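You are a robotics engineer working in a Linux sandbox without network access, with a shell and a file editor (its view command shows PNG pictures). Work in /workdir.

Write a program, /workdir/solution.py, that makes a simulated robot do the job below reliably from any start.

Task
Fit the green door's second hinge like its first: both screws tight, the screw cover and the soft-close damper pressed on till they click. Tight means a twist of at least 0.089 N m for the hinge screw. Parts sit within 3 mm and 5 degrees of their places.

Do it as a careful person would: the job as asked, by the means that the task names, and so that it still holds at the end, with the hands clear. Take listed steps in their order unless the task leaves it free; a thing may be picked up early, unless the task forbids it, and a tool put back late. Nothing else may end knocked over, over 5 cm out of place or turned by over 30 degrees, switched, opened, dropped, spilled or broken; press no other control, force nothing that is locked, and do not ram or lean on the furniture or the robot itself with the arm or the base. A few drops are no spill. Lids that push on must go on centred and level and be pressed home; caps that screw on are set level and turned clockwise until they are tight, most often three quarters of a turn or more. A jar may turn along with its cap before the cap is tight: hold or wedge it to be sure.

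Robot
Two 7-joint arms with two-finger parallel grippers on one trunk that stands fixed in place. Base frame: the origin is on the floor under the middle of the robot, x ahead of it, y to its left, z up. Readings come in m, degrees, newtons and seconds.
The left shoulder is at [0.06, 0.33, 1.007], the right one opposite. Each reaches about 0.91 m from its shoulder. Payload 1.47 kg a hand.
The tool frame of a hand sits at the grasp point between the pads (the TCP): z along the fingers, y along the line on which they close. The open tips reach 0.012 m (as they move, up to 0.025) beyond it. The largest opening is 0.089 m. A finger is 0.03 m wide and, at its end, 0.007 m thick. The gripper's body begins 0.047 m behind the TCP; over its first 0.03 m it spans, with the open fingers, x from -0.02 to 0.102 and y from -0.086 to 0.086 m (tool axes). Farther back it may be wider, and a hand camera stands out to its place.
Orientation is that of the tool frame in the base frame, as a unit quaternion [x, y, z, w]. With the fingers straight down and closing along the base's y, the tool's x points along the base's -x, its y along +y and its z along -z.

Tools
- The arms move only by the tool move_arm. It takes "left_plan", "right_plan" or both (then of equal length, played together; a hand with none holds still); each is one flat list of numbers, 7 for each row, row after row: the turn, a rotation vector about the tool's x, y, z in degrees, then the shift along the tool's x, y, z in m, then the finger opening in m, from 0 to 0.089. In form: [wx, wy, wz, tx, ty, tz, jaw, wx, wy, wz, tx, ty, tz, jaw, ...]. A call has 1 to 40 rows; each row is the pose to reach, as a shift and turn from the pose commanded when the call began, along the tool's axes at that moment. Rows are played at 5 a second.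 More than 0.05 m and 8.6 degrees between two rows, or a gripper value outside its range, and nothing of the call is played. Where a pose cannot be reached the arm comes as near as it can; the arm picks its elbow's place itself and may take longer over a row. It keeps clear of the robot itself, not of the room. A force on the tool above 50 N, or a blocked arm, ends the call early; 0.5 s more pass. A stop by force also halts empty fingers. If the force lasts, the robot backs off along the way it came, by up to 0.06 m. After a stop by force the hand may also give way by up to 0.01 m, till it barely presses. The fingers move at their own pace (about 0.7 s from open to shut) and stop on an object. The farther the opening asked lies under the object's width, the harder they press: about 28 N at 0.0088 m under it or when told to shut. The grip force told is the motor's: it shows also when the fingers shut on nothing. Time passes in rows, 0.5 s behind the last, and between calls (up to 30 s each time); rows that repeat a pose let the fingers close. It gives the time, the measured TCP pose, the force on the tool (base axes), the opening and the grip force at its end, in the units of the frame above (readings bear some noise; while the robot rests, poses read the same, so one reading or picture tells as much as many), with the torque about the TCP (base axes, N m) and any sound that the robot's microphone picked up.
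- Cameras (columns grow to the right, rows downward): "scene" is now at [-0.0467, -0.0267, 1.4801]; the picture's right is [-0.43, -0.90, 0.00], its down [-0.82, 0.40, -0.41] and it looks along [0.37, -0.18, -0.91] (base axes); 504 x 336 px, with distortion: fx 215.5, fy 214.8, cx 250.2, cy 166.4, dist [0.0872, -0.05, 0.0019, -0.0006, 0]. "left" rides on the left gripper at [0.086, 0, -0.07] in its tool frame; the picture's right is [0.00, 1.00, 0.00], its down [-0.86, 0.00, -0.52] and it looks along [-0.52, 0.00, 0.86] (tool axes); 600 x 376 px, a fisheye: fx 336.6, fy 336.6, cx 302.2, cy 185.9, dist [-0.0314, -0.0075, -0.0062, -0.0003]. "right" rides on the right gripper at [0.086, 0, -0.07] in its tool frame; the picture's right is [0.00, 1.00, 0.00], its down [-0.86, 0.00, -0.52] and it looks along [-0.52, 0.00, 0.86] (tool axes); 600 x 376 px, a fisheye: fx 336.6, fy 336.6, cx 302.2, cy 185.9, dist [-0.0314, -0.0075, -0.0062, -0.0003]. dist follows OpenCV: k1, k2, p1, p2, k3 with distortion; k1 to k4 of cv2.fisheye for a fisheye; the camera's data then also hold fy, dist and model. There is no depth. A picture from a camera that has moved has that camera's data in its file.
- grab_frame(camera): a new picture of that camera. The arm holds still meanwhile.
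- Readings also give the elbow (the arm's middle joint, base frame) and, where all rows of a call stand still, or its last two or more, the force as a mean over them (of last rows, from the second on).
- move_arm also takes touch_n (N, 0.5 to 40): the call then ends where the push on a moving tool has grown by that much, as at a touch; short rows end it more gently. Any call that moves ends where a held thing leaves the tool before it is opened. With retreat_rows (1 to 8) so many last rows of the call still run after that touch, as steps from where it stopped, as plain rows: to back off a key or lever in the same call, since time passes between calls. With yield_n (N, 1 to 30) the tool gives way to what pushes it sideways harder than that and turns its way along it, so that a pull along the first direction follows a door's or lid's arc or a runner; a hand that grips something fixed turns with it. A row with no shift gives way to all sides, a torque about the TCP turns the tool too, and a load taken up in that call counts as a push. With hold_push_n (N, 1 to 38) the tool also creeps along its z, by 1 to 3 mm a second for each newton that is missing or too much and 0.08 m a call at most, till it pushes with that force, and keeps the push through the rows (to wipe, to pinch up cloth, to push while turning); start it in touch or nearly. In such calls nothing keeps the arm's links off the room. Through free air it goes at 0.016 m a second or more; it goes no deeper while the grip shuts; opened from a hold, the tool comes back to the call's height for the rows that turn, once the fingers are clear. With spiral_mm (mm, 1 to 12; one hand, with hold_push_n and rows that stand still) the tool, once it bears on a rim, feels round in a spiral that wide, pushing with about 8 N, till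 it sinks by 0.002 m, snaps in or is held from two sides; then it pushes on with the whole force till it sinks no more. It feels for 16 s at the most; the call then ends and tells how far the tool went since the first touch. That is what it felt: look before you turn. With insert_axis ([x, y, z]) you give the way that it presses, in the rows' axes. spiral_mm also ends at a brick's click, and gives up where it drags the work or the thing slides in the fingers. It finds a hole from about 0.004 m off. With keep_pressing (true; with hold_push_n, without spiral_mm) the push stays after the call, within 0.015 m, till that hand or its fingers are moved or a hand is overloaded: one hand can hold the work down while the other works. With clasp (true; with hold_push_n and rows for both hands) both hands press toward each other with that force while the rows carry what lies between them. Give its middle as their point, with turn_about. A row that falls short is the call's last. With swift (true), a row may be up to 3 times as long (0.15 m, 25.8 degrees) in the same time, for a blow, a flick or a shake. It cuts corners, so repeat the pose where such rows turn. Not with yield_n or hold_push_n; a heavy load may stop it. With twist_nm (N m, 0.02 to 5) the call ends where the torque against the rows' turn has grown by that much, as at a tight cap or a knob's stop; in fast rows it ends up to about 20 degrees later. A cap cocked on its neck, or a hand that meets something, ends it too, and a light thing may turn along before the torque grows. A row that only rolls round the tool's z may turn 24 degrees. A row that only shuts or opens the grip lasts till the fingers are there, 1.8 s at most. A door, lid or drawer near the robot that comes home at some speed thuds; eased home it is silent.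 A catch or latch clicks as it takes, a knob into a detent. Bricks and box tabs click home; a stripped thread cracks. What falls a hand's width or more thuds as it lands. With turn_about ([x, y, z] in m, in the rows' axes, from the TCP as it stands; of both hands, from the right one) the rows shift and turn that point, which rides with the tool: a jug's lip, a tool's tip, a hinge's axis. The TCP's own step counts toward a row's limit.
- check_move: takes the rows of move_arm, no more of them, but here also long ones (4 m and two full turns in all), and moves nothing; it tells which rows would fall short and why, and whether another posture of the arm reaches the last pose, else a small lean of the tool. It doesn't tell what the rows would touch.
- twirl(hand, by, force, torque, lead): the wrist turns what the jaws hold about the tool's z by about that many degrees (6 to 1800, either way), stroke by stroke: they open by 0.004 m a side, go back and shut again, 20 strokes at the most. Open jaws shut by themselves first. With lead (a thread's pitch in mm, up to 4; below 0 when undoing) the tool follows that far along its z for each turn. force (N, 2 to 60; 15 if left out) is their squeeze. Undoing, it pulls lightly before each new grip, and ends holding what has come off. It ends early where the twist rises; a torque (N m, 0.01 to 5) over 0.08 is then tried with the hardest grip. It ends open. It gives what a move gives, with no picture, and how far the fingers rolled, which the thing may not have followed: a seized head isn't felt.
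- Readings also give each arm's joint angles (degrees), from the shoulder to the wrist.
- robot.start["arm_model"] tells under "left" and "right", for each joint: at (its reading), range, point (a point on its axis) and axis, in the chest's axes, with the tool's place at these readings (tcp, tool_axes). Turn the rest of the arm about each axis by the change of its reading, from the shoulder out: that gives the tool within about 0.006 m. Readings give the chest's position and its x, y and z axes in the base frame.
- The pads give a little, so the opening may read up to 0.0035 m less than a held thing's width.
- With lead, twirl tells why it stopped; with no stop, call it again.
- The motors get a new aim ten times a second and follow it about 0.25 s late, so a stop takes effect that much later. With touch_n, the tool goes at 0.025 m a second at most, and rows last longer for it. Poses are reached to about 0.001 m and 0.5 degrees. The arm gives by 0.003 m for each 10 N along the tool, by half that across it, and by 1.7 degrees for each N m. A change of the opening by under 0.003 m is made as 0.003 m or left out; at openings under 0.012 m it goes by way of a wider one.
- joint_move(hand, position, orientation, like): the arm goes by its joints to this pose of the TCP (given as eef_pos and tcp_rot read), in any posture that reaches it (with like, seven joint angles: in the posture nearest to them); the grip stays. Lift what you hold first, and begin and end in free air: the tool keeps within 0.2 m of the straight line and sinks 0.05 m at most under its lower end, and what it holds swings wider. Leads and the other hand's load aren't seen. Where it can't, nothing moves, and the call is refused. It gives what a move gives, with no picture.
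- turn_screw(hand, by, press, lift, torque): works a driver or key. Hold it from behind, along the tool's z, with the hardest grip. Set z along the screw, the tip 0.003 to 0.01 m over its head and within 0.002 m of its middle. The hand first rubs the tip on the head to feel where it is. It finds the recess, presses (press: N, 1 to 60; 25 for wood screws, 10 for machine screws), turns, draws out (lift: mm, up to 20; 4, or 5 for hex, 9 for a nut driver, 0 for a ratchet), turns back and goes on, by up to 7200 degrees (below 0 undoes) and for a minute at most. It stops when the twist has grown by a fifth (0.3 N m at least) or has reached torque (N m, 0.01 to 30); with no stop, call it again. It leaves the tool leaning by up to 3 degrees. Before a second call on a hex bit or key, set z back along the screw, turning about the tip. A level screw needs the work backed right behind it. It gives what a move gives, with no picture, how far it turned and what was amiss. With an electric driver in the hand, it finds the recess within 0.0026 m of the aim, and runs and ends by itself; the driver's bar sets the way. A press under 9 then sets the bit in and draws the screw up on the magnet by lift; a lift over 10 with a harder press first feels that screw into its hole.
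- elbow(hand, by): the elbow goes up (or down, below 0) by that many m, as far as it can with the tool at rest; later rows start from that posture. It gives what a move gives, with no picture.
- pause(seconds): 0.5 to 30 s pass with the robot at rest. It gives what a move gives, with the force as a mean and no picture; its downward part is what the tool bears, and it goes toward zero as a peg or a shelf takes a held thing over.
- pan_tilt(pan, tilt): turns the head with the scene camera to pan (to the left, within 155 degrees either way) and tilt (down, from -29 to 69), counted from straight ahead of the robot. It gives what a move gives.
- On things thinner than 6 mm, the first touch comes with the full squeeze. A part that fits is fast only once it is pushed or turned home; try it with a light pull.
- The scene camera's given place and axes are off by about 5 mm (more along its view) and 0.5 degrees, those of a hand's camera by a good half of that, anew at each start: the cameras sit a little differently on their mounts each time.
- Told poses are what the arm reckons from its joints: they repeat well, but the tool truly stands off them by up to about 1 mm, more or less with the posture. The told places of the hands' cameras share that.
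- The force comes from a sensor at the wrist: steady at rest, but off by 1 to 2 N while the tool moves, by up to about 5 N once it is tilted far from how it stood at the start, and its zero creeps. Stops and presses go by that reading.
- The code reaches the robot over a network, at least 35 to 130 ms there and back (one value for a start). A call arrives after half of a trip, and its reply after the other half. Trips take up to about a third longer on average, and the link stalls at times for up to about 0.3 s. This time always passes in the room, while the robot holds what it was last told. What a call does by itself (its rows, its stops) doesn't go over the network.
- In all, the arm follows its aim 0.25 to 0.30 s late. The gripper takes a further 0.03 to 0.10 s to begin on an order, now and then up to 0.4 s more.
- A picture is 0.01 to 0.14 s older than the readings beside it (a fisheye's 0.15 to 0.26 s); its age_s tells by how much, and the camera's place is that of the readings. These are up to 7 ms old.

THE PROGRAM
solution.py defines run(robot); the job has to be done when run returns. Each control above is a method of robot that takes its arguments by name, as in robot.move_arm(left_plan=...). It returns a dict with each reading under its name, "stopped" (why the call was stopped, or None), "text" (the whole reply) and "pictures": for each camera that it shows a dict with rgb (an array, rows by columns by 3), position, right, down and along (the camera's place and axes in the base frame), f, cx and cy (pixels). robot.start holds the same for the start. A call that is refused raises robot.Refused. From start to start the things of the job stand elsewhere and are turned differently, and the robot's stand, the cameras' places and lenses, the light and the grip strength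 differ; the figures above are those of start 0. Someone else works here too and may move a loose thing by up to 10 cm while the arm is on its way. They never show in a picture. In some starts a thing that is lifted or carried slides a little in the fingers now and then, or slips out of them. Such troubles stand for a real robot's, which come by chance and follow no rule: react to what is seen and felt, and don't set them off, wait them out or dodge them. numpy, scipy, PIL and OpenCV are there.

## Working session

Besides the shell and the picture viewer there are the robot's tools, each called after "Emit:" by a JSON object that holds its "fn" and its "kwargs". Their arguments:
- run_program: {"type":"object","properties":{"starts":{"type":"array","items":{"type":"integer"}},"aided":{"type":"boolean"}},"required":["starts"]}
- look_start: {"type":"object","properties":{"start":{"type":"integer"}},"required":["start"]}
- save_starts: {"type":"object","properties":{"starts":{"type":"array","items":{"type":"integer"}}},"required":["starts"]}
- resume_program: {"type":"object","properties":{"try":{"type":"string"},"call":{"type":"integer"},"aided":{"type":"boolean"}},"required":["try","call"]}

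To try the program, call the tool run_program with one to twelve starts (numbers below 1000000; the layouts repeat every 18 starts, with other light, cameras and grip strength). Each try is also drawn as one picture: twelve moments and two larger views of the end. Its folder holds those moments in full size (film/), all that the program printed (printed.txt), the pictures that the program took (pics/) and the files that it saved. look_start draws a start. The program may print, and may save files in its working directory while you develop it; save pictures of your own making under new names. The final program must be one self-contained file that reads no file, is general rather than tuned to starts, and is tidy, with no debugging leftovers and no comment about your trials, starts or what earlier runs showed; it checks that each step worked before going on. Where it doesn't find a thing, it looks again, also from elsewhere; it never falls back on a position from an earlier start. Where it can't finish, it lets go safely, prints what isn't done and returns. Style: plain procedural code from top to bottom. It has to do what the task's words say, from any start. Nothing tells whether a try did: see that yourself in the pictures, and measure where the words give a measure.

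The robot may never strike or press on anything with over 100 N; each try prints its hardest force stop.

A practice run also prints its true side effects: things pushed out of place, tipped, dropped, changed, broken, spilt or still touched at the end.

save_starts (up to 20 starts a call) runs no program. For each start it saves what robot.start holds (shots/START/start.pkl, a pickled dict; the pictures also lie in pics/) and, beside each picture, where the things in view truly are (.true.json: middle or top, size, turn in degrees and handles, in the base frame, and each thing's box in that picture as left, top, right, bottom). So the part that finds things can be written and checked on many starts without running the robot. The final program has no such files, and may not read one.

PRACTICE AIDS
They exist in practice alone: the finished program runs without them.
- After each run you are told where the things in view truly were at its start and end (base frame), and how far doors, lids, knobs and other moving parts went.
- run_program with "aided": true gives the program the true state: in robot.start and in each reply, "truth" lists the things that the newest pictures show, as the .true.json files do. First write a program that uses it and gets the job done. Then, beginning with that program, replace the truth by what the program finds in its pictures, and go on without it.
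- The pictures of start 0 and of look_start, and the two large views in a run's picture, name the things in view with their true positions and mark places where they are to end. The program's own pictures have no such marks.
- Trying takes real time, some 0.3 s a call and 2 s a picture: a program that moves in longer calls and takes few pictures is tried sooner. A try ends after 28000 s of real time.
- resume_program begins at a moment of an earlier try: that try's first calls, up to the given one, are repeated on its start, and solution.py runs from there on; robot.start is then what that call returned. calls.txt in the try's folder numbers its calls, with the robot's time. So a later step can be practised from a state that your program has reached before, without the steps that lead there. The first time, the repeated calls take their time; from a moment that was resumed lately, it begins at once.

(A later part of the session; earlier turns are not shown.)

```bash
cd /workdir && ls && wc -l src/*.py
```

```text
__pycache__
dev
pics
runs
shots
solution.py
src
start0
view
   25 src/00_head.py
  153 src/10_geom.py
  151 src/20_fit.py
   85 src/25_models.py
  163 src/30_search.py
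  111 src/40_motion.py
  230 src/50_world.py
  203 src/60_pick.py
  298 src/70_steps.py
   67 src/90_run.py
 1486 total
```

```bash
cd /workdir && cat src/00_head.py src/10_geom.py src/20_fit.py
```

```text
"""Fits the door's second cup hinge: hinge into its bore, two screws, screw cover, soft-close damper."""
import cv2
import numpy as np
from numpy.linalg import inv
from scipy import ndimage
from scipy.spatial.transform import Rotation

MM = 0.001
FLIP = np.diag([1.0, -1.0, -1.0, 1.0])
OPEN = 0.089
HANDS = ("left", "right")
# The height of the TCP at which an empty hand passes over everything on the bench.
CRUISE = 1.05
SHOULDER = {"left": np.array([0.06, 0.33, 1.007]), "right": np.array([0.06, -0.33, 1.007])}
# The share of a model's edges that the pictures have to confirm: for a thing that is searched for, and for one whose place is known.
SURE, LIKELY = 0.38, 0.3

# What the program knows: the last reading, the jaws' orders, the cameras' mounts, the bench's height,
# the poses of the things that it has found, and what each hand holds (name, pose in the tool frame).
STATE = {}


class Setback(Exception):
    """A check has failed; the step has to be taken up again."""

# ---------------------------------------------------------------- geometry

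def frame(position=(0, 0, 0), rotation=np.eye(3)):
    pose = np.eye(4)
    pose[:3, :3], pose[:3, 3] = rotation, position
    return pose


def shift(x=0.0, y=0.0, z=0.0):
    return frame((x, y, z))


def turn(axis, degrees):
    return frame(rotation=Rotation.from_euler(axis, degrees, degrees=True).as_matrix())


def nudge(six):
    """The pose made of a shift (m) and a rotation vector (rad)."""
    return frame(six[:3], Rotation.from_rotvec(six[3:]).as_matrix())


def as_six(pose):
    return np.r_[pose[:3, 3], Rotation.from_matrix(pose[:3, :3]).as_rotvec()]


def apply(pose, points):
    return np.asarray(points, float) @ pose[:3, :3].T + pose[:3, 3]


def unit(v):
    return v / (np.linalg.norm(v, axis=-1, keepdims=True) + 1e-12)


def wrap(degrees):
    return (degrees + 180.0) % 360.0 - 180.0


def heading(vector):
    return float(np.degrees(np.arctan2(vector[1], vector[0])))


def angle_of(pose):
    return float(np.degrees(Rotation.from_matrix(pose[:3, :3]).magnitude()))


def apart(one, other):
    return float(np.linalg.norm(one[:3, 3] - other[:3, 3]))


def tilt_of(pose):
    return float(np.degrees(np.arccos(np.clip(abs(pose[2, 2]), 0, 1))))


def upright(position, facing):
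    """A tool pose with the fingers straight down and the camera's side toward the heading `facing`."""
    return shift(*position) @ turn("z", facing) @ FLIP


def tip_reach(jaw):
    """How far the finger tips stand beyond the TCP at this opening."""
    return float(np.interp(jaw, [0.0, 0.02, 0.04, 0.06, 0.075, 0.089], [0.0251, 0.0253, 0.0241, 0.0209, 0.0171, 0.012]))


def lens_pose(view):
    return view["tool"] @ STATE["mount"][view["hand"]]


def to_pixels(view, local):
    """Pixels of points given in the camera's own axes."""
    across = np.hypot(local[..., 0], local[..., 1]) + 1e-9
    angle = np.minimum(np.arctan2(across, local[..., 2]), 1.25)
    k, a2 = view["dist"], angle * angle
    scale = angle * (1 + a2 * (k[0] + a2 * (k[1] + a2 * (k[2] + a2 * k[3])))) / across
    return np.stack([view["cx"] + view["f"] * scale * local[..., 0], view["cy"] + view["fy"] * scale * local[..., 1]], -1)


def project(view, points):
    return to_pixels(view, apply(inv(lens_pose(view)), points))


def sight_lines(view, pixels):
    pixels = np.asarray(pixels, float)
    a, b = (pixels[..., 0] - view["cx"]) / view["f"], (pixels[..., 1] - view["cy"]) / view["fy"]
    bent, k = np.hypot(a, b) + 1e-9, view["dist"]
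    angle = bent
    for _ in range(10):
        a2 = angle * angle
        angle = bent / (1 + a2 * (k[0] + a2 * (k[1] + a2 * (k[2] + a2 * k[3]))))
    local = np.stack([np.sin(angle) * a / bent, np.sin(angle) * b / bent, np.cos(angle)], -1)
    return local @ lens_pose(view)[:3, :3].T


def on_level(view, pixels, height):
    """Where the sight lines of these pixels meet a level plane."""
    eye, lines = lens_pose(view)[:3, 3], sight_lines(view, pixels)
    return eye + lines * ((height - eye[2]) / lines[..., 2])[..., None]


def sample(image, pixels):
    flat = np.ascontiguousarray(pixels.reshape(-1, 2), np.float32)
    padded = np.concatenate([flat, np.zeros((-len(flat) % 512, 2), np.float32)]).reshape(-1, 512, 2)
    values = cv2.remap(image, padded, None, cv2.INTER_LINEAR, borderMode=cv2.BORDER_REPLICATE)
    return values.reshape((-1,) + image.shape[2:])[:len(flat)].reshape(pixels.shape[:-1] + image.shape[2:])


def inside_picture(view, pixels, margin=3):
    rows, columns = view["rgb"].shape[:2]
    u, v = pixels[..., 0], pixels[..., 1]
    return (u > margin) & (u < columns - 1 - margin) & (v > margin) & (v < rows - 1 - margin)


def hidden_by(boxes, points, eye):
    """Which of the points lie behind one of the boxes (low corner, high corner), seen from the eye."""
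    hidden = np.zeros(len(points), bool)
    step = 1.0 / np.where(np.abs(eye - points) < 1e-9, 1e-9, eye - points)
    for low, high in boxes:
        a, b = (low - points) * step, (high - points) * step
        enter, leave = np.minimum(a, b).max(1), np.maximum(a, b).min(1)
        hidden |= (enter < leave) & (leave > 0) & (enter < 1)
    return hidden


def finger_boxes(jaw):
    """The fingers and their links as boxes in the tool frame."""
    tip, inner, boxes = tip_reach(jaw), jaw / 2, []
    for half, near, far, back, front in ((0.016, 0.0, 0.007, -0.047, 0.0), (0.012, 0.0, 0.0125, -0.047, -0.012),
                                         (0.019, 0.003, 0.022, -0.056, -0.031), (0.019, 0.0, 0.045, -0.09, -0.048)):
        for side in (1, -1):
            ys = sorted((side * (inner + near), side * (inner + far)))
            boxes.append([[-half, ys[0], tip + back], [half, ys[1], tip + front]])
    return np.array(boxes)


def box_points(box, step):
    """Points over the faces of a box (low corner, high corner)."""
    axes = [np.linspace(low, high, int(np.ceil((high - low) / step)) + 1) for low, high in box.T]
    grid = np.stack(np.meshgrid(*axes, indexing="ij"), -1).reshape(-1, 3)
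    return grid[((grid == box[0]) | (grid == box[1])).any(1)]


def box_distance(boxes, points):
    """How far each point lies outside the nearest box; below zero inside."""
    gaps = np.maximum(boxes[:, 0] - points[:, None], points[:, None] - boxes[:, 1])
    return (np.linalg.norm(np.maximum(gaps, 0), axis=2) + np.minimum(gaps.max(2), 0)).min(1)


def grown(boxes, margin):
    return boxes + np.array([[-margin], [margin]])


def top_of(shape, pose):
    return max(apply(pose, box_points(box, 1.0))[:, 2].max() for box in shape["boxes"])

# ---------------------------------------------------------------- edge models and their fit to pictures

def line(start, end, weight=1.0, spacing=1.5):
    """Samples along a straight edge given in mm: rows of point, direction and weight."""
    start, end = np.array(start, float), np.array(end, float)
    count = max(2, int(round(np.linalg.norm(end - start) / spacing)))
    points = start + (end - start) * ((np.arange(count) + 0.5) / count)[:, None]
    return np.c_[points * MM, np.tile(unit(end - start), (count, 1)), np.full(count, weight)]


def arc(centre, radius, first=0, last=360, weight=1.0, axis=2, spacing=1.5):
    count = max(10, int(round(np.radians(last - first) * radius / spacing)))
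    a = np.radians(first + (last - first) * (np.arange(count) + 0.5) / count)
    ring = np.roll(np.c_[np.cos(a), np.sin(a), 0 * a], axis + 1, axis=1)
    along = np.roll(np.c_[-np.sin(a), np.cos(a), 0 * a], axis + 1, axis=1)
    return np.c_[(np.array(centre, float) + radius * ring) * MM, along, np.full(count, weight)]


def rectangle(x0, x1, y0, y1, z, weight=1.0, spacing=1.5):
    return np.vstack([line((x0 + 0.8, y, z), (x1 - 0.8, y, z), weight, spacing) for y in (y0, y1)]
                     + [line((x, y0 + 0.8, z), (x, y1 - 0.8, z), weight, spacing) for x in (x0, x1)])


def box_edges(x0, x1, y0, y1, z0, z1, spacing=1.5):
    posts = [line((x, y, z0 + 0.8), (x, y, z1 - 0.8), 0.5, spacing) for x in (x0, x1) for y in (y0, y1)]
    return np.vstack([rectangle(x0, x1, y0, y1, z1, 1.0, spacing), rectangle(x0, x1, y0, y1, z0, 0.5, spacing)] + posts)


def model(edges, solids=(), rods=()):
    """Edges, the boxes that can hide them (x0, x1, y0, y1, z0, z1) and round rods (start, end, radius), all in mm."""
    boxes = np.array(solids, float).reshape(-1, 3, 2).transpose(0, 2, 1) * MM
    return {"edges": np.vstack([np.zeros((0, 7)), *edges]), "boxes": boxes, "rods": rods}


def outline(shape, eye):
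    """The edge samples that a model shows to an eye (model axes), with the outlines of its rods."""
    parts = [shape["edges"]]
    for start, end, radius in shape["rods"]:
        start, end = np.array(start, float), np.array(end, float)
        aside = unit(np.cross(end - start, eye / MM - (start + end) / 2)) * radius
        parts += [line(start + side * aside, end + side * aside, spacing=1.0) for side in (1, -1)]
    edges = np.vstack(parts)
    end_on = np.abs((unit(eye - edges[:, :3]) * edges[:, 3:6]).sum(1)) > 0.94
    return edges[~hidden_by(grown(shape["boxes"], -0.0003), edges[:, :3], eye) & ~end_on]


def screens(view, shape):
    """What may hide a model in a view, as (boxes, pose): the fingers, what they hold and the other known things."""
    things = list(STATE["things"].items()) + [(name, view["tool"] @ grip) for name, grip in view["held"]]
    return [(grown(finger_boxes(view["jaw"]), 0.0008), view["tool"])] + view["screens"] + [
        (grown(SHAPES[name]["boxes"], -0.0005), pose) for name, pose in things if SHAPES[name] is not shape and name != "keep off"]


def visible_edges(shape, pose, view):
    eye = lens_pose(view)[:3, 3]
    edges = outline(shape, apply(inv(pose), eye))
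    points = apply(pose, edges[:, :3])
    shown = inside_picture(view, project(view, points))
    for boxes, place in screens(view, shape) if shape is not FINGERS else ():
        shown &= ~hidden_by(boxes, apply(inv(place), points), apply(inv(place), eye))
    return edges[shown]


def nearest_edges(view, pixels, along, normals, reach):
    """For each sample: how far across (px) the best picture edge lies, and how clear it is (0 to 1)."""
    steps = np.arange(-reach - 1.5, reach + 1.51, 0.5)
    spots = pixels[:, None] + steps[None, :, None] * normals[:, None]
    profile = sum(sample(view["tone"], spots + s * along[:, None]) for s in (-1.2, 0.0, 1.2)) / 3
    slope = np.linalg.norm(profile[:, 2:] - profile[:, :-2], axis=2)
    middle, steps = slope[:, 1:-1], steps[2:-2]
    level = np.linalg.norm(profile[:, 2:-2], axis=2) + 25.0
    clear = 1 - np.exp(-np.maximum(middle - view["noise"], 0) / level / 0.05)
    peaks = (middle >= slope[:, :-2]) & (middle > slope[:, 2:])
    best = (peaks * (clear + 0.1 * middle / level) * np.exp(-0.5 * (steps / (0.8 * reach)) ** 2)).argmax(1)
    row = np.arange(len(best))
    before, top, after = slope[row, best], slope[row, best + 1], slope[row, best + 2]
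    fine = np.clip(0.25 * (before - after) / np.minimum(before - 2 * top + after, -1e-6), -0.25, 0.25)
    return steps[best] + fine, (clear * peaks)[row, best]


def edge_terms(shape, pose, view, reach):
    """For each visible sample: how its pixel moves across the edge as the model moves in the camera's axes (six
    columns), how far off the picture's edge lies, how clear that is, and the sample's weight."""
    edges, in_lens = visible_edges(shape, pose, view), inv(lens_pose(view)) @ pose
    if len(edges) < 4:
        return np.zeros((0, 9))
    points = apply(in_lens, edges[:, :3])
    pixels = to_pixels(view, points)
    along = unit(to_pixels(view, apply(in_lens, edges[:, :3] + 0.0005 * edges[:, 3:6])) - pixels)
    normals = np.c_[-along[:, 1], along[:, 0]]
    slopes = np.stack([((to_pixels(view, points + step) - pixels) * normals).sum(1) for step in 1e-5 * np.eye(3)], 1) / 1e-5
    return np.c_[slopes, np.cross(points, slopes), np.c_[nearest_edges(view, pixels, along, normals, reach)], edges[:, 6]]


def in_own_axes(terms, in_lens):
    """The six columns of edge_terms for motions along and about the model's own axes."""
    rotation, place = in_lens[:3, :3], in_lens[:3, 3]
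    return np.c_[terms[:, :3] @ rotation, (terms[:, 3:6] - np.cross(place, terms[:, :3])) @ rotation]


def best_step(slopes, terms, reach, gone, freedom):
    """The robust least-squares step, held back by each motion's freedom, and the share of edges that then agree."""
    gaps, clears, weights = terms[:, 6:].T
    hold = (np.maximum(freedom, 1e-4) * np.tile(np.repeat([MM, np.pi / 180], 3), len(gone) // 6)) ** -2.0
    step = np.zeros(len(gone))
    for _ in range(5):
        trust = 0.5 * weights * clears / (1 + ((gaps - slopes @ step) / (0.35 * reach)) ** 2) ** 1.5
        step = np.linalg.solve(slopes.T @ (slopes * trust[:, None]) + np.diag(hold), slopes.T @ (trust * gaps) - gone * hold)
    return step, float((weights * clears * np.exp(-0.5 * ((gaps - slopes @ step) / 0.7) ** 2)).sum() / (weights.sum() + 3.0))


def fit_pose(shape, views, pose, freedom, reaches=(5, 4, 3, 2, 1.5, 1.5)):
    """Pulls a model onto the pictures' edges. `freedom` is how far each of its six motions may plausibly go
    (mm and degrees, model axes). Returns the pose and the share of its edges that the pictures confirm."""
    first, share = pose, 0.0
    for reach in reaches:
        terms = [edge_terms(shape, pose, view, reach) for view in views]
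        slopes = np.vstack([in_own_axes(t, inv(lens_pose(view)) @ pose) for t, view in zip(terms, views)])
        step, share = best_step(slopes, np.vstack(terms), reach, as_six(inv(first) @ pose), freedom)
        pose = pose @ nudge(step)
    return pose, share


def calibrate(views, door, reaches):
    """Finds how the cameras sit on the hands, from the open fingers and, if given, the door. Returns the door's pose."""
    first, freedom = door, [4, 4, 4, 0.4, 0.4, 0.4] * 2 + [20, 20, 3, 0.05, 0.05, 3]
    for reach in reaches:
        terms, slopes = [], []
        for view in views:
            column = 6 * HANDS.index(view["hand"])
            for shape, pose in ((FINGERS, view["tool"]), (DOOR, door)):
                if pose is not None:
                    terms.append(edge_terms(shape, pose, view, reach))
                    slopes.append(np.zeros((len(terms[-1]), 18)))
                    slopes[-1][:, column:column + 6] = -terms[-1][:, :6]
                    slopes[-1][:, 12:] = in_own_axes(terms[-1], inv(lens_pose(view)) @ pose) * (shape is DOOR)
        gone = [as_six(inv(NOMINAL_MOUNT) @ STATE["mount"][hand]) for hand in HANDS]
        gone.append(np.zeros(6) if door is None else as_six(inv(first) @ door))
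        step, _ = best_step(np.vstack(slopes), np.vstack(terms), reach, np.concatenate(gone), freedom)
        STATE["mount"] = {hand: STATE["mount"][hand] @ nudge(step[6 * k:6 * k + 6]) for k, hand in enumerate(HANDS)}
        door = None if door is None else door @ nudge(step[12:])
    return door


def make_view(picture, hand, tool, jaw, held=()):
    view = {key: picture[key] for key in ("rgb", "f", "fy", "cx", "cy", "dist")}
    tone = cv2.GaussianBlur(picture["rgb"].astype(np.float32), (0, 0), 0.6)
    grain = np.linalg.norm(tone[:, 1:] - tone[:, :-1], axis=2)
    view.update(hand=hand, tool=tool, jaw=jaw, held=held, screens=[], tone=tone, noise=1.2 * float(np.median(grain)))
    return view
```

```bash
cd /workdir && cat src/25_models.py src/30_search.py src/40_motion.py
```

```text
# ---------------------------------------------------------------- the parts (mm)

NOMINAL_MOUNT = shift(0.086, 0.0, -0.07) @ turn("y", -31.15) @ turn("z", 90)

# Hinge: origin in the middle of the cup, level with the flange's underside; x toward the screws, the arm at -x.
HINGE = model(
    [box_edges(-71.4, -20.3, -8, 8, 8.6, 20.95), rectangle(-49.6, -37.55, -3.5, 3.5, 20.95), arc((-61.56, 0, 20.95), 3, weight=0.3),
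     arc((0, 0, 2), 18.9, 90, 270), line((-4.5, -4.2, 10.85), (-4.5, 4.2, 10.85), 0.5), line((-0.4, -8.4, 2), (-0.4, 8.4, 2), 0.5)]
    + [edge for s in (1, -1) for edge in (
        line((17.9, s * 5, 2), (17.9, s * 30, 2)), line((2.2, s * 31, 2), (17.1, s * 31, 2)), line((1.4, s * 19.5, 2), (1.4, s * 30.2, 2)),
        arc((9.5, s * 22.5, 2), 2.9), line((-19.8, s * 5.2, 10.85), (-5.5, s * 5.2, 10.85), 0.5), line((-14, s * 8.4, 2), (-0.9, s * 8.4, 2), 0.5))],
    [(-71.4, -20.3, -8, 8, 8.6, 20.95), (-26, -4.5, -5.2, 5.2, 3.5, 10.85), (1.4, 17.9, -31, 31, 0, 2),
     (-13.3, 13.3, -13.3, 13.3, -11.5, 2), (-17, 17, -8, 8, -11.5, 2), (-8, 8, -17, 17, -11.5, 2)])

# Damper: origin under the middle of its body, level with the skirts' lower ends; x along the plunger.
DAMPER = model(
    [box_edges(-15.16, 15.16, -10.58, 10.58, 9.9, 21.33), arc((28.14, 0, 15.6), 4.5, axis=0, weight=0.5)]
    + [line((-13.5, s * 10.63, 0), (13.5, s * 10.63, 0), 0.5) for s in (1, -1)]
    + [line((a * 14.26, s * w, 0.8), (a * 14.26, s * w, 8.4), 0.5) for s in (1, -1) for a in (1, -1) for w in (10.63, 8.45)],
    [(-15.16, 15.16, -10.58, 10.58, 9.9, 21.33), (-14.26, 14.26, 8.45, 10.63, 0, 11), (-14.26, 14.26, -10.63, -8.45, 0, 11),
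     (14, 28.14, -3.4, 3.4, 12.2, 19)], [((16.2, 0, 15.6), (27.1, 0, 15.6), 4.5)])

# Cover: origin in the middle of its underside, long side along y.
COVER = model([box_edges(-8.25, 8.25, -30.75, 30.75, 1.2, 10)], [(-8.25, 8.25, -30.75, 30.75, 0, 10)])

# Screw: origin under the head, x toward the point.
SCREW = model(
    [arc((x, 0, 0), radius, axis=0, weight=weight, spacing=1) for x, radius, weight in
     ((0, 4.45, 0.7), (-4, 3.75, 0.7), (-4, 2.55, 0.45), (12, 2.07, 0.5))],
    [(-4.1, 0, -3.1, 3.1, -3.1, 3.1), (-2.3, 0, -4.4, 4.4, -1.6, 1.6), (-2.3, 0, -1.6, 1.6, -4.4, 4.4), (0, 12, -1.7, 1.7, -1.7, 1.7)],
    [((0.5, 0, 0), (11.7, 0, 0), 2.3), ((-2.6, 0, 0), (0, 0, 0), 4.45)])

# Door: origin in the middle of the empty bore on the top face, x away from the hinge edge, the first hinge at y = 160.
CLAMPS = [(90.5, 150.5, -94, -64, -22, 6), (90.5, 150.5, 224, 254, -22, 6)]
DOOR = model(
    [rectangle(-22.5, 180.5, -68, 228, 0, 0.5, spacing=4), arc((0, 0, 0), 17.3, weight=1.5)]
    + [arc((9.5, s * 22.5, 0), 2.3, weight=2) for s in (1, -1)] + [rectangle(*c[:4], c[5], 0.5, spacing=4) for c in CLAMPS],
    [(-22.5, 180.5, -68, 228, -22, 0), (-25, 183, -70.5, 230.5, -22, -18)])
DOOR_FITTINGS = model([], [(-71.4, -20, 152, 168, 8.6, 21), (-56.2, -12.9, 149.4, 170.6, 11.9, 33.3),
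                           (-20, 17.6, 141, 179, 0, 11), (1.4, 17.6, 129, 191, 0, 11.7)] + CLAMPS)

# The two wooden holders on the bench: origin in the middle of the top face.
RACK = model([rectangle(-14, 14, -40, 40, 0)] + [arc((0, s * 20, 0), 2.55) for s in (1, -1)], [(-14, 14, -40, 40, -16, 0)])
CUP_BLOCK = model([rectangle(-28, 28, -32, 32, 0), arc((0, 0, 0), 17.85)], [(-28, 28, -32, 32, -18, 0)])

# The wide open fingers in the tool frame.
FINGERS = model([edge for s in (1, -1) for edge in (
    line((-10, s * 44.6, 11), (10, s * 44.6, 11), 0.4), line((-15, s * 44.72, 5), (-15, s * 44.72, -24), 0.4),
    line((16, s * 51.3, 7), (16, s * 51.3, -1), 0.4), line((9, s * 57.45, -3), (9, s * 57.45, -12), 0.4),
    line((15, s * 47.3, 10.86), (15, s * 50.8, 10.86), 0.4))])

# Driver: origin at the bit's tip, z up the shaft, the way bar along x with its red end out at -x.
DRIVER = model(
    [box_edges(-31, 20.2, -3.8, 3.8, 98, 107, spacing=0.7)] + [edge for a in (1, -1) for edge in (
        *(line((-12, a * 20.95, z), (12, a * 20.95, z)) for z in (126, 190)),
        *(line((x, a * 20.95, 127), (x, a * 20.95, 189), 0.7) for x in (13, -13)),
        *(line((a * 1.5, b * 2.1, 220.7), (a * 1.5, b * 5.7, 220.7), 1, 0.7) for b in (1, -1)),
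        *(line((b * 2.1, a * 1.5, 220.7), (b * 5.7, a * 1.5, 220.7), 1, 0.7) for b in (1, -1)))],
    [(-20.75, 20.75, -15, 15, 118, 214.5), (-15, 15, -20.75, 20.75, 118, 214.5), (-19, 19, -19, 19, 114, 218.5),
     (-15, 15, -15, 15, 112, 220.5), (-13, 13, -13, 13, 86, 112), (-31, 20.2, -3.8, 3.8, 98, 107), (-3, 3, -3, 3, 0, 86)],
    [rod for a in (14.75, -14.75) for b, z in ((14.75, 118.3), (-14.75, 214.5)) for rod in (
        ((a, b, 118), (a, b, 213), 6), ((a, -14, z), (a, 14, z), 6), ((-14, a, z), (14, a, z), 6))])

# The driver's block: origin in the middle of the top face.
TOOL_BLOCK = model([box_edges(-35, 35, -52.5, 52.5, -70, 0, spacing=3), arc((0, 0, 0), 4.2, weight=2, spacing=1)],
                   [(-35, 35, -52.5, 52.5, -70, 0)])

# Room to keep off, in the door's axes: the leaflet that leans behind the door and the label feeder beside it.
KEEP_OFF = model([], [(x, 400, -210, 310, -22, z) for x, z in ((185, 45), (235, 105), (280, 170), (325, 245))]
                 + [(-22, 112, 348, 432, -22, 42)])

# The gripper's body, its camera and the wrist in the tool frame.
HAND_BODY = model([], [(-38, 38, -56, 56, -170, -50), (30, 110, -22, 22, -125, -55), (-58, 0, -20, 20, -135, -88),
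                       (-50, 50, -50, 50, -240, -170)])

SHAPES = {"door": DOOR, "fittings": DOOR_FITTINGS, "keep off": KEEP_OFF, "rack": RACK, "cup block": CUP_BLOCK,
          "tool block": TOOL_BLOCK, "driver": DRIVER, "hinge": HINGE, "damper": DAMPER, "cover": COVER,
          "first screw": SCREW, "second screw": SCREW}
SCREWS = ("first screw", "second screw")
LOOSE_PARTS = ("hinge", "damper", "cover") + SCREWS

# The parts' places in the hinge's axes.
SEATS = {"hinge": np.eye(4), "cover": shift(0.0095, 0, 0.00175), "damper": shift(-0.041, 0, 0.0119)}
HOLES = [shift(0.0095, side * 0.0225, 0.002) @ turn("y", 90) for side in (-1, 1)]

# ---------------------------------------------------------------- searching the pictures

def open_pixels(view, shape, above):
    """A picture that is 1 where the view is free of the fingers and of the known things that rise above a height."""
    free = np.zeros(view["rgb"].shape[:2], np.uint8)
    free[3:-3, 3:-3] = 1
    for boxes, pose in screens(view, shape):
        if top_of({"boxes": boxes}, pose) > above:
            for box in grown(boxes, 0.001):
                pixels = project(view, apply(pose, box_points(box, 0.02)))
                cv2.fillConvexPoly(free, cv2.convexHull(pixels.round().astype(np.int32)), 0)
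    return cv2.erode(free, np.ones((5, 5), np.uint8)).astype(np.float32)


def around(place, reach):
    return place[0] - reach, place[0] + reach, place[1] - reach, place[1] + reach


def level_grid(area, cell, height):
    xs, ys = np.arange(area[0], area[1], cell), np.arange(area[2], area[3], cell)
    return np.stack(np.meshgrid(xs, ys, [height], indexing="ij"), -1)[:, :, 0]


def from_above(view, grid, cell):
    """The picture laid out on a level grid, smoothed to the grid's fineness, and the pixels that it came from."""
    pixels = project(view, grid)
    coarse = 0.45 * cell * view["f"] / max(lens_pose(view)[2, 3] - grid[0, 0, 2], 0.03)
    return sample(cv2.GaussianBlur(view["tone"], (0, 0), coarse), pixels), pixels


def edge_maps(views, masks, grid, cell):
    """For eight directions: how clearly the views agree on an edge that runs that way at each spot of a level grid."""
    total, seen = np.zeros((8,) + grid.shape[:2], np.float32), np.full(grid.shape[:2], 0.5, np.float32)
    for view, mask in zip(views, masks):
        image, pixels = from_above(view, grid, cell)
        free, level = sample(mask, pixels), np.linalg.norm(image, axis=2) + 25.0
        a, b = cv2.Sobel(image, -1, 0, 1, scale=0.125), cv2.Sobel(image, -1, 1, 0, scale=0.125)
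        aa, ab, bb = ((p * q).sum(2) / level ** 2 for p, q in ((a, a), (a, b), (b, b)))
        across = [np.sqrt(np.maximum(aa * np.sin(t) ** 2 - ab * np.sin(2 * t) + bb * np.cos(t) ** 2, 0))
                  for t in np.arange(8, dtype=np.float32) * np.float32(np.pi / 8)]
        for k in range(8):
            strength = 1 - np.exp(-np.maximum(across[k] - 1.2 * across[k - 4] - 0.006, 0) / 0.035)
            total[k] += free * cv2.dilate(strength, cv2.getStructuringElement(cv2.MORPH_CROSS, (3, 3)))
        seen += free
    return total / seen


def top_edges(shape, rest, count=90):
    """Up to `count` samples of the edges that a model in this resting pose shows from above, in the bench's axes."""
    edges = outline(shape, apply(inv(rest), rest[:3, 3] + [0, 0, 5.0]))
    edges = np.c_[apply(rest, edges[:, :3]), edges[:, 3:6] @ rest[:3, :3].T, edges[:, 6]]
    edges = edges[(edges[:, 6] >= 0.5) & (np.abs(edges[:, 5]) < 0.6)]
    return edges[np.unique(np.linspace(0, len(edges) - 1, count).astype(int))]


def search(shape, rests, views, area, cell, turns, count=4):
    """Tries a model at every spot of an area, in each resting pose and turn. Returns the likeliest poses."""
    top, storey, maps = top_of(shape, rests[0]), 3 * cell, {}
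    masks = [open_pixels(view, shape, top) for view in views]
    size = level_grid(area, cell, top).shape[:2]
    best, choice, tried = np.zeros(size, np.float32), np.zeros(size, int), []
    for rest in rests:
        edges = top_edges(shape, rest)
        middle = (edges[:, :3].max(0) + edges[:, :3].min(0)) / 2 * [1, 1, 0]
        levels = np.round((edges[:, 2] - top) / storey).astype(int)
        for level in set(levels) - set(maps):
            maps[level] = edge_maps(views, masks, level_grid(area, cell, top + level * storey), cell)
        rim = int(np.linalg.norm(edges[:, :2] - middle[:2], axis=1).max() / cell) + 2
        padded = {level: np.pad(maps[level], ((0, 0), (rim, rim), (rim, rim))) for level in set(levels)}
        for degrees in turns:
            spin = turn("z", degrees) @ shift(*-middle)
            offsets = np.round(apply(spin, edges[:, :3])[:, :2] / cell).astype(int) + rim
            bins = np.round((np.degrees(np.arctan2(edges[:, 4], edges[:, 3])) + degrees) / 22.5).astype(int) % 8
            score = np.zeros(size, np.float32)
            for (i, j), level, k in zip(offsets, levels, bins):
                score += padded[level][k, i:i + size[0], j:j + size[1]]
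            score /= len(edges)
            choice[score > best] = len(tried)
            best = np.maximum(best, score)
            tried.append(spin @ rest)
    peaks = np.argwhere((best == ndimage.maximum_filter(best, 5)) & (best > 0.05))
    peaks = peaks[np.argsort(-best[tuple(peaks.T)])[:count]]
    return [shift(area[0] + i * cell, area[2] + j * cell) @ tried[choice[i, j]] for i, j in peaks]


def specks(views, area, height, count=8):
    """The spots of a level where most views show something small on a plain ground, the strongest first."""
    grid, layers = level_grid(area, MM, height), []
    for view in views:
        image, pixels = from_above(view, grid, MM)
        ground = cv2.medianBlur(image.astype(np.uint8), 21).astype(np.float32)
        odd = np.linalg.norm(image - ground, axis=2) / (np.linalg.norm(ground, axis=2) + 25.0)
        free = sample(open_pixels(view, None, height), pixels)
        share = cv2.GaussianBlur(free, (0, 0), 2.5)
        layers.append(np.where(share > 0.6, cv2.GaussianBlur(odd * free, (0, 0), 2.5) / np.maximum(share, 0.6), np.inf))
    layers = np.sort(layers, axis=0)
    seen = np.isfinite(layers).sum(0)
    strength = np.where(seen > 1, np.take_along_axis(layers, (seen // 3)[None], 0)[0], 0.0)
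    peaks = np.argwhere((strength == ndimage.maximum_filter(strength, 17)) & (strength > 0.03))
    spots = grid[tuple(peaks[np.argsort(-strength[tuple(peaks.T)])].T)]
    return [spot for spot in spots if room_at(spot[None], columns=False) > 0.002][:count]


def glitter(views, screw):
    """How much more fine light and shade the pictures show within a screw's outline than round it (0 to 1)."""
    rims = [apply(screw, np.vstack([arc((x, 0, 0), radius, axis=0)[:, :3] for x in ends]))
            for ends, radius in (((-3.5, 0), 4.2), ((0, 12), 2.1))]
    marks = []
    for view in views:
        free, body = open_pixels(view, SCREW, screw[2, 3] - 0.002) > 0, np.zeros(view["rgb"].shape[:2], np.uint8)
        for rim in rims:
            cv2.fillConvexPoly(body, cv2.convexHull(project(view, rim).round().astype(np.int32)), 1)
        fineness = view["f"] * MM / np.linalg.norm(lens_pose(view)[:3, 3] - screw[:3, 3])
        away = cv2.distanceTransform(1 - body, cv2.DIST_L2, 3) / fineness
        inner, ring = free & (body > 0), free & (away > 3) & (away < 7)
        if inner.sum() > max(10, 0.6 * body.sum()) and ring.sum() > 0.5 * inner.sum():
            smooth = cv2.GaussianBlur(view["tone"], (0, 0), 1.5 * fineness)
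            busy = np.minimum(np.linalg.norm(view["tone"] - smooth, axis=2) / (np.linalg.norm(smooth, axis=2) + 25) / 0.15, 1)
            marks.append(busy[inner].mean() - busy[ring].mean())
    return float(np.median(marks)) if marks else 0.0


def resting_poses(name, floor):
    """How a thing can lie on a level at this height."""
    if name == "hinge":
        tilts = np.radians([19, 9, -1, -12])
        return [shift(z=floor + 0.0115 * np.cos(t) + 0.0175 * abs(np.sin(t))) @ turn("y", -np.degrees(t)) for t in tilts]
    if name in SCREWS:
        return [shift(z=floor + 0.0041) @ turn("y", 12.5)]
    return [shift(z=floor - SHAPES[name]["boxes"][:, 0, 2].min())]


def best_fit(shape, views, guesses, freedom, reaches=(5, 4, 3, 2, 1.5, 1.5)):
    fits = [fit_pose(shape, views, guess, freedom, reaches) for guess in guesses]
    return max(fits, key=lambda fit: fit[1], default=(np.eye(4), 0.0))


def best_lie(name, views, guesses):
    """The best fit of a lying thing from these guesses, and how sure it is."""
    if name in SCREWS:
        pose, share = best_fit(SCREW, views, guesses, (2, 2, 0.5, 0.1, 0.7, 10), (3, 2, 1.5, 1.5))
        return pose, 0.55 * (share + glitter(views, pose)) if share else 0.0
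    return best_fit(SHAPES[name], views, guesses, (3, 3, 3, 6, 6, 4) if name == "hinge" else (3, 3, 0.7, 0.5, 0.5, 4))


def locate(name, views, area, floor):
    """The best pose of a thing that lies on this level within the area, and how sure it is."""
    shape, rests = SHAPES[name], resting_poses(name, floor)
    if name in SCREWS:
        guesses = search(shape, rests, views, area, 0.0006, range(0, 360, 12), 3)
        guesses += [turn_about(guess, [0.004, 0, 0], 180) for guess in guesses]
    else:
        guesses = search(shape, rests, views, area, 0.0015, range(0, 360 if name in ("hinge", "damper") else 180, 4))
        guesses += [guess @ turn("z", 180) for guess in guesses[:2] if name == "damper"]
    return best_lie(name, views, guesses)


def turn_about(pose, point, degrees):
    """The pose turned about the vertical through one of its own points."""
    centre = apply(pose, point)
    return shift(*centre) @ turn("z", degrees) @ shift(*-centre) @ pose

# ---------------------------------------------------------------- moving the arms

def note(reply, *hands):
    """Keeps a reply as the last reading. The hands named are taken to be commanded to where they now are."""
    STATE["reading"] = reply
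    STATE["heard"] += str(reply.get("heard") or "")
    STATE["aim"].update({hand: tool_pose(hand) for hand in hands})
    return reply


def tool_pose(hand):
    reading = STATE["reading"]
    return frame(reading[hand + "_eef_pos"], Rotation.from_quat(reading[hand + "_tcp_rot"]).as_matrix())


def opening(hand):
    return float(STATE["reading"][hand + "_gripper_width"])


def facing_of(pose):
    """The heading that the camera's side has once the tool's lean is taken out."""
    lean = Rotation.align_vectors([[0, 0, -1.0]], [pose[:3, 2]])[0]
    return heading(lean.apply(pose[:3, 0]))


def twist_of(hand, pose):
    """About what the last joint has to give for this pose: 0 with the camera facing away from the shoulder."""
    wrist = apply(pose, [0, 0, -0.22])
    return wrap(heading(wrist - SHOULDER[hand]) - facing_of(pose))


def swing(hand, start, end):
    """The turn about the vertical from one pose to the other that keeps the last joint off its end stops."""
    bearings = [heading(apply(pose, [0, 0, -0.22]) - SHOULDER[hand]) for pose in (start, end)]
    return wrap(bearings[1] - bearings[0]) - (twist_of(hand, end) - twist_of(hand, start))


def between(hand, start, end, stride=0.04, degrees=8.0):
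    """Evenly spaced poses from start (left out) to end."""
    spin = swing(hand, start, end)
    if abs(wrap(spin)) < 30 and apart(start, end) < 0.05 and abs(spin) > 320:
        spin = wrap(spin)
    lean = Rotation.from_matrix((inv(turn("z", spin) @ start) @ end)[:3, :3]).as_rotvec()
    way = end[:3, 3] - start[:3, 3]
    count = int(np.ceil(max(1, np.linalg.norm(way) / stride, (abs(spin) + np.degrees(np.linalg.norm(lean))) / degrees)))
    return [frame(start[:3, 3] + t * way, (turn("z", t * spin) @ start @ nudge(np.r_[0, 0, 0, t * lean]))[:3, :3])
            for t in np.arange(1, count + 1) / count]


def rows_for(hand, poses, jaw):
    start, rows = inv(STATE["aim"][hand]), []
    for pose in poses:
        step = start @ pose
        rows += [*Rotation.from_matrix(step[:3, :3]).as_rotvec(degrees=True), *step[:3, 3], jaw]
    return [float(value) for value in rows]


def check_hold(hand):
    if hand in STATE["held"] and (abs(opening(hand) - STATE["width"][hand]) > 0.0025 or "left the tool" in str(STATE["reading"]["stopped"])):
        raise Setback(f"the {STATE['held'][hand][0]} has slipped in the {hand} hand")


def play(robot, hand, poses, jaw=None, **options):
    """Sends the hand through these poses. Returns the last reply."""
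    if jaw is not None:
        STATE["jaw"][hand] = float(np.clip(jaw, 0.0, OPEN))
    for first in range(0, len(poses), 38):
        leg = poses[first:first + 38]
        reply = note(robot.move_arm(**{hand + "_plan": rows_for(hand, leg, STATE["jaw"][hand])}, **options), hand)
        check_hold(hand)
        if reply["stopped"]:
            break
        distance, angle = miss(hand, leg[-1])
        if distance < 0.0015 and angle < 1.5 and "hold_push_n" not in options:
            # The arm lands with some scatter about its command, so only a part of the miss is believed.
            STATE["aim"][hand] = leg[-1] @ nudge(0.3 * as_six(inv(leg[-1]) @ tool_pose(hand)))
    return STATE["reading"]


def miss(hand, goal):
    error = inv(goal) @ tool_pose(hand)
    return np.linalg.norm(error[:3, 3]), angle_of(error)


def move(robot, hand, *stops, jaw=None, stride=0.04, rest=1, **options):
    """Moves in straight legs through the stops. Tells whether the hand got there."""
    poses = [STATE["aim"][hand]]
    for stop in stops:
        poses += between(hand, poses[-1], stop, stride)
    reply = play(robot, hand, poses[1:] + poses[-1:] * rest, jaw, **options)
    distance, angle = miss(hand, stops[-1])
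    return not reply["stopped"] and distance < 0.004 and angle < 2.0


def set_jaw(robot, hand, jaw):
    play(robot, hand, [STATE["aim"][hand]] * 2, jaw)
    return opening(hand)


def look(robot, hand):
    picture = robot.grab_frame(camera=hand)["pictures"][hand]
    return make_view(picture, hand, tool_pose(hand), opening(hand), [STATE["held"][hand]] if hand in STATE["held"] else [])


def take_posture(robot, hand, pose):
    """Goes by the joints into the plain posture: elbow up, and never swung in behind the trunk."""
    sign = 1 if hand == "right" else -1
    inward = sign * heading(pose[:3, 3] - SHOULDER[hand])
    like = [max(inward, 10), -20, min(inward - 10, 0), 120, 0, 75, sign * twist_of(hand, pose)]
    note(robot.joint_move(hand=hand, position=pose[:3, 3].tolist(), like=[float(v) for v in like],
                          orientation=Rotation.from_matrix(pose[:3, :3]).as_quat().tolist()), hand)
```

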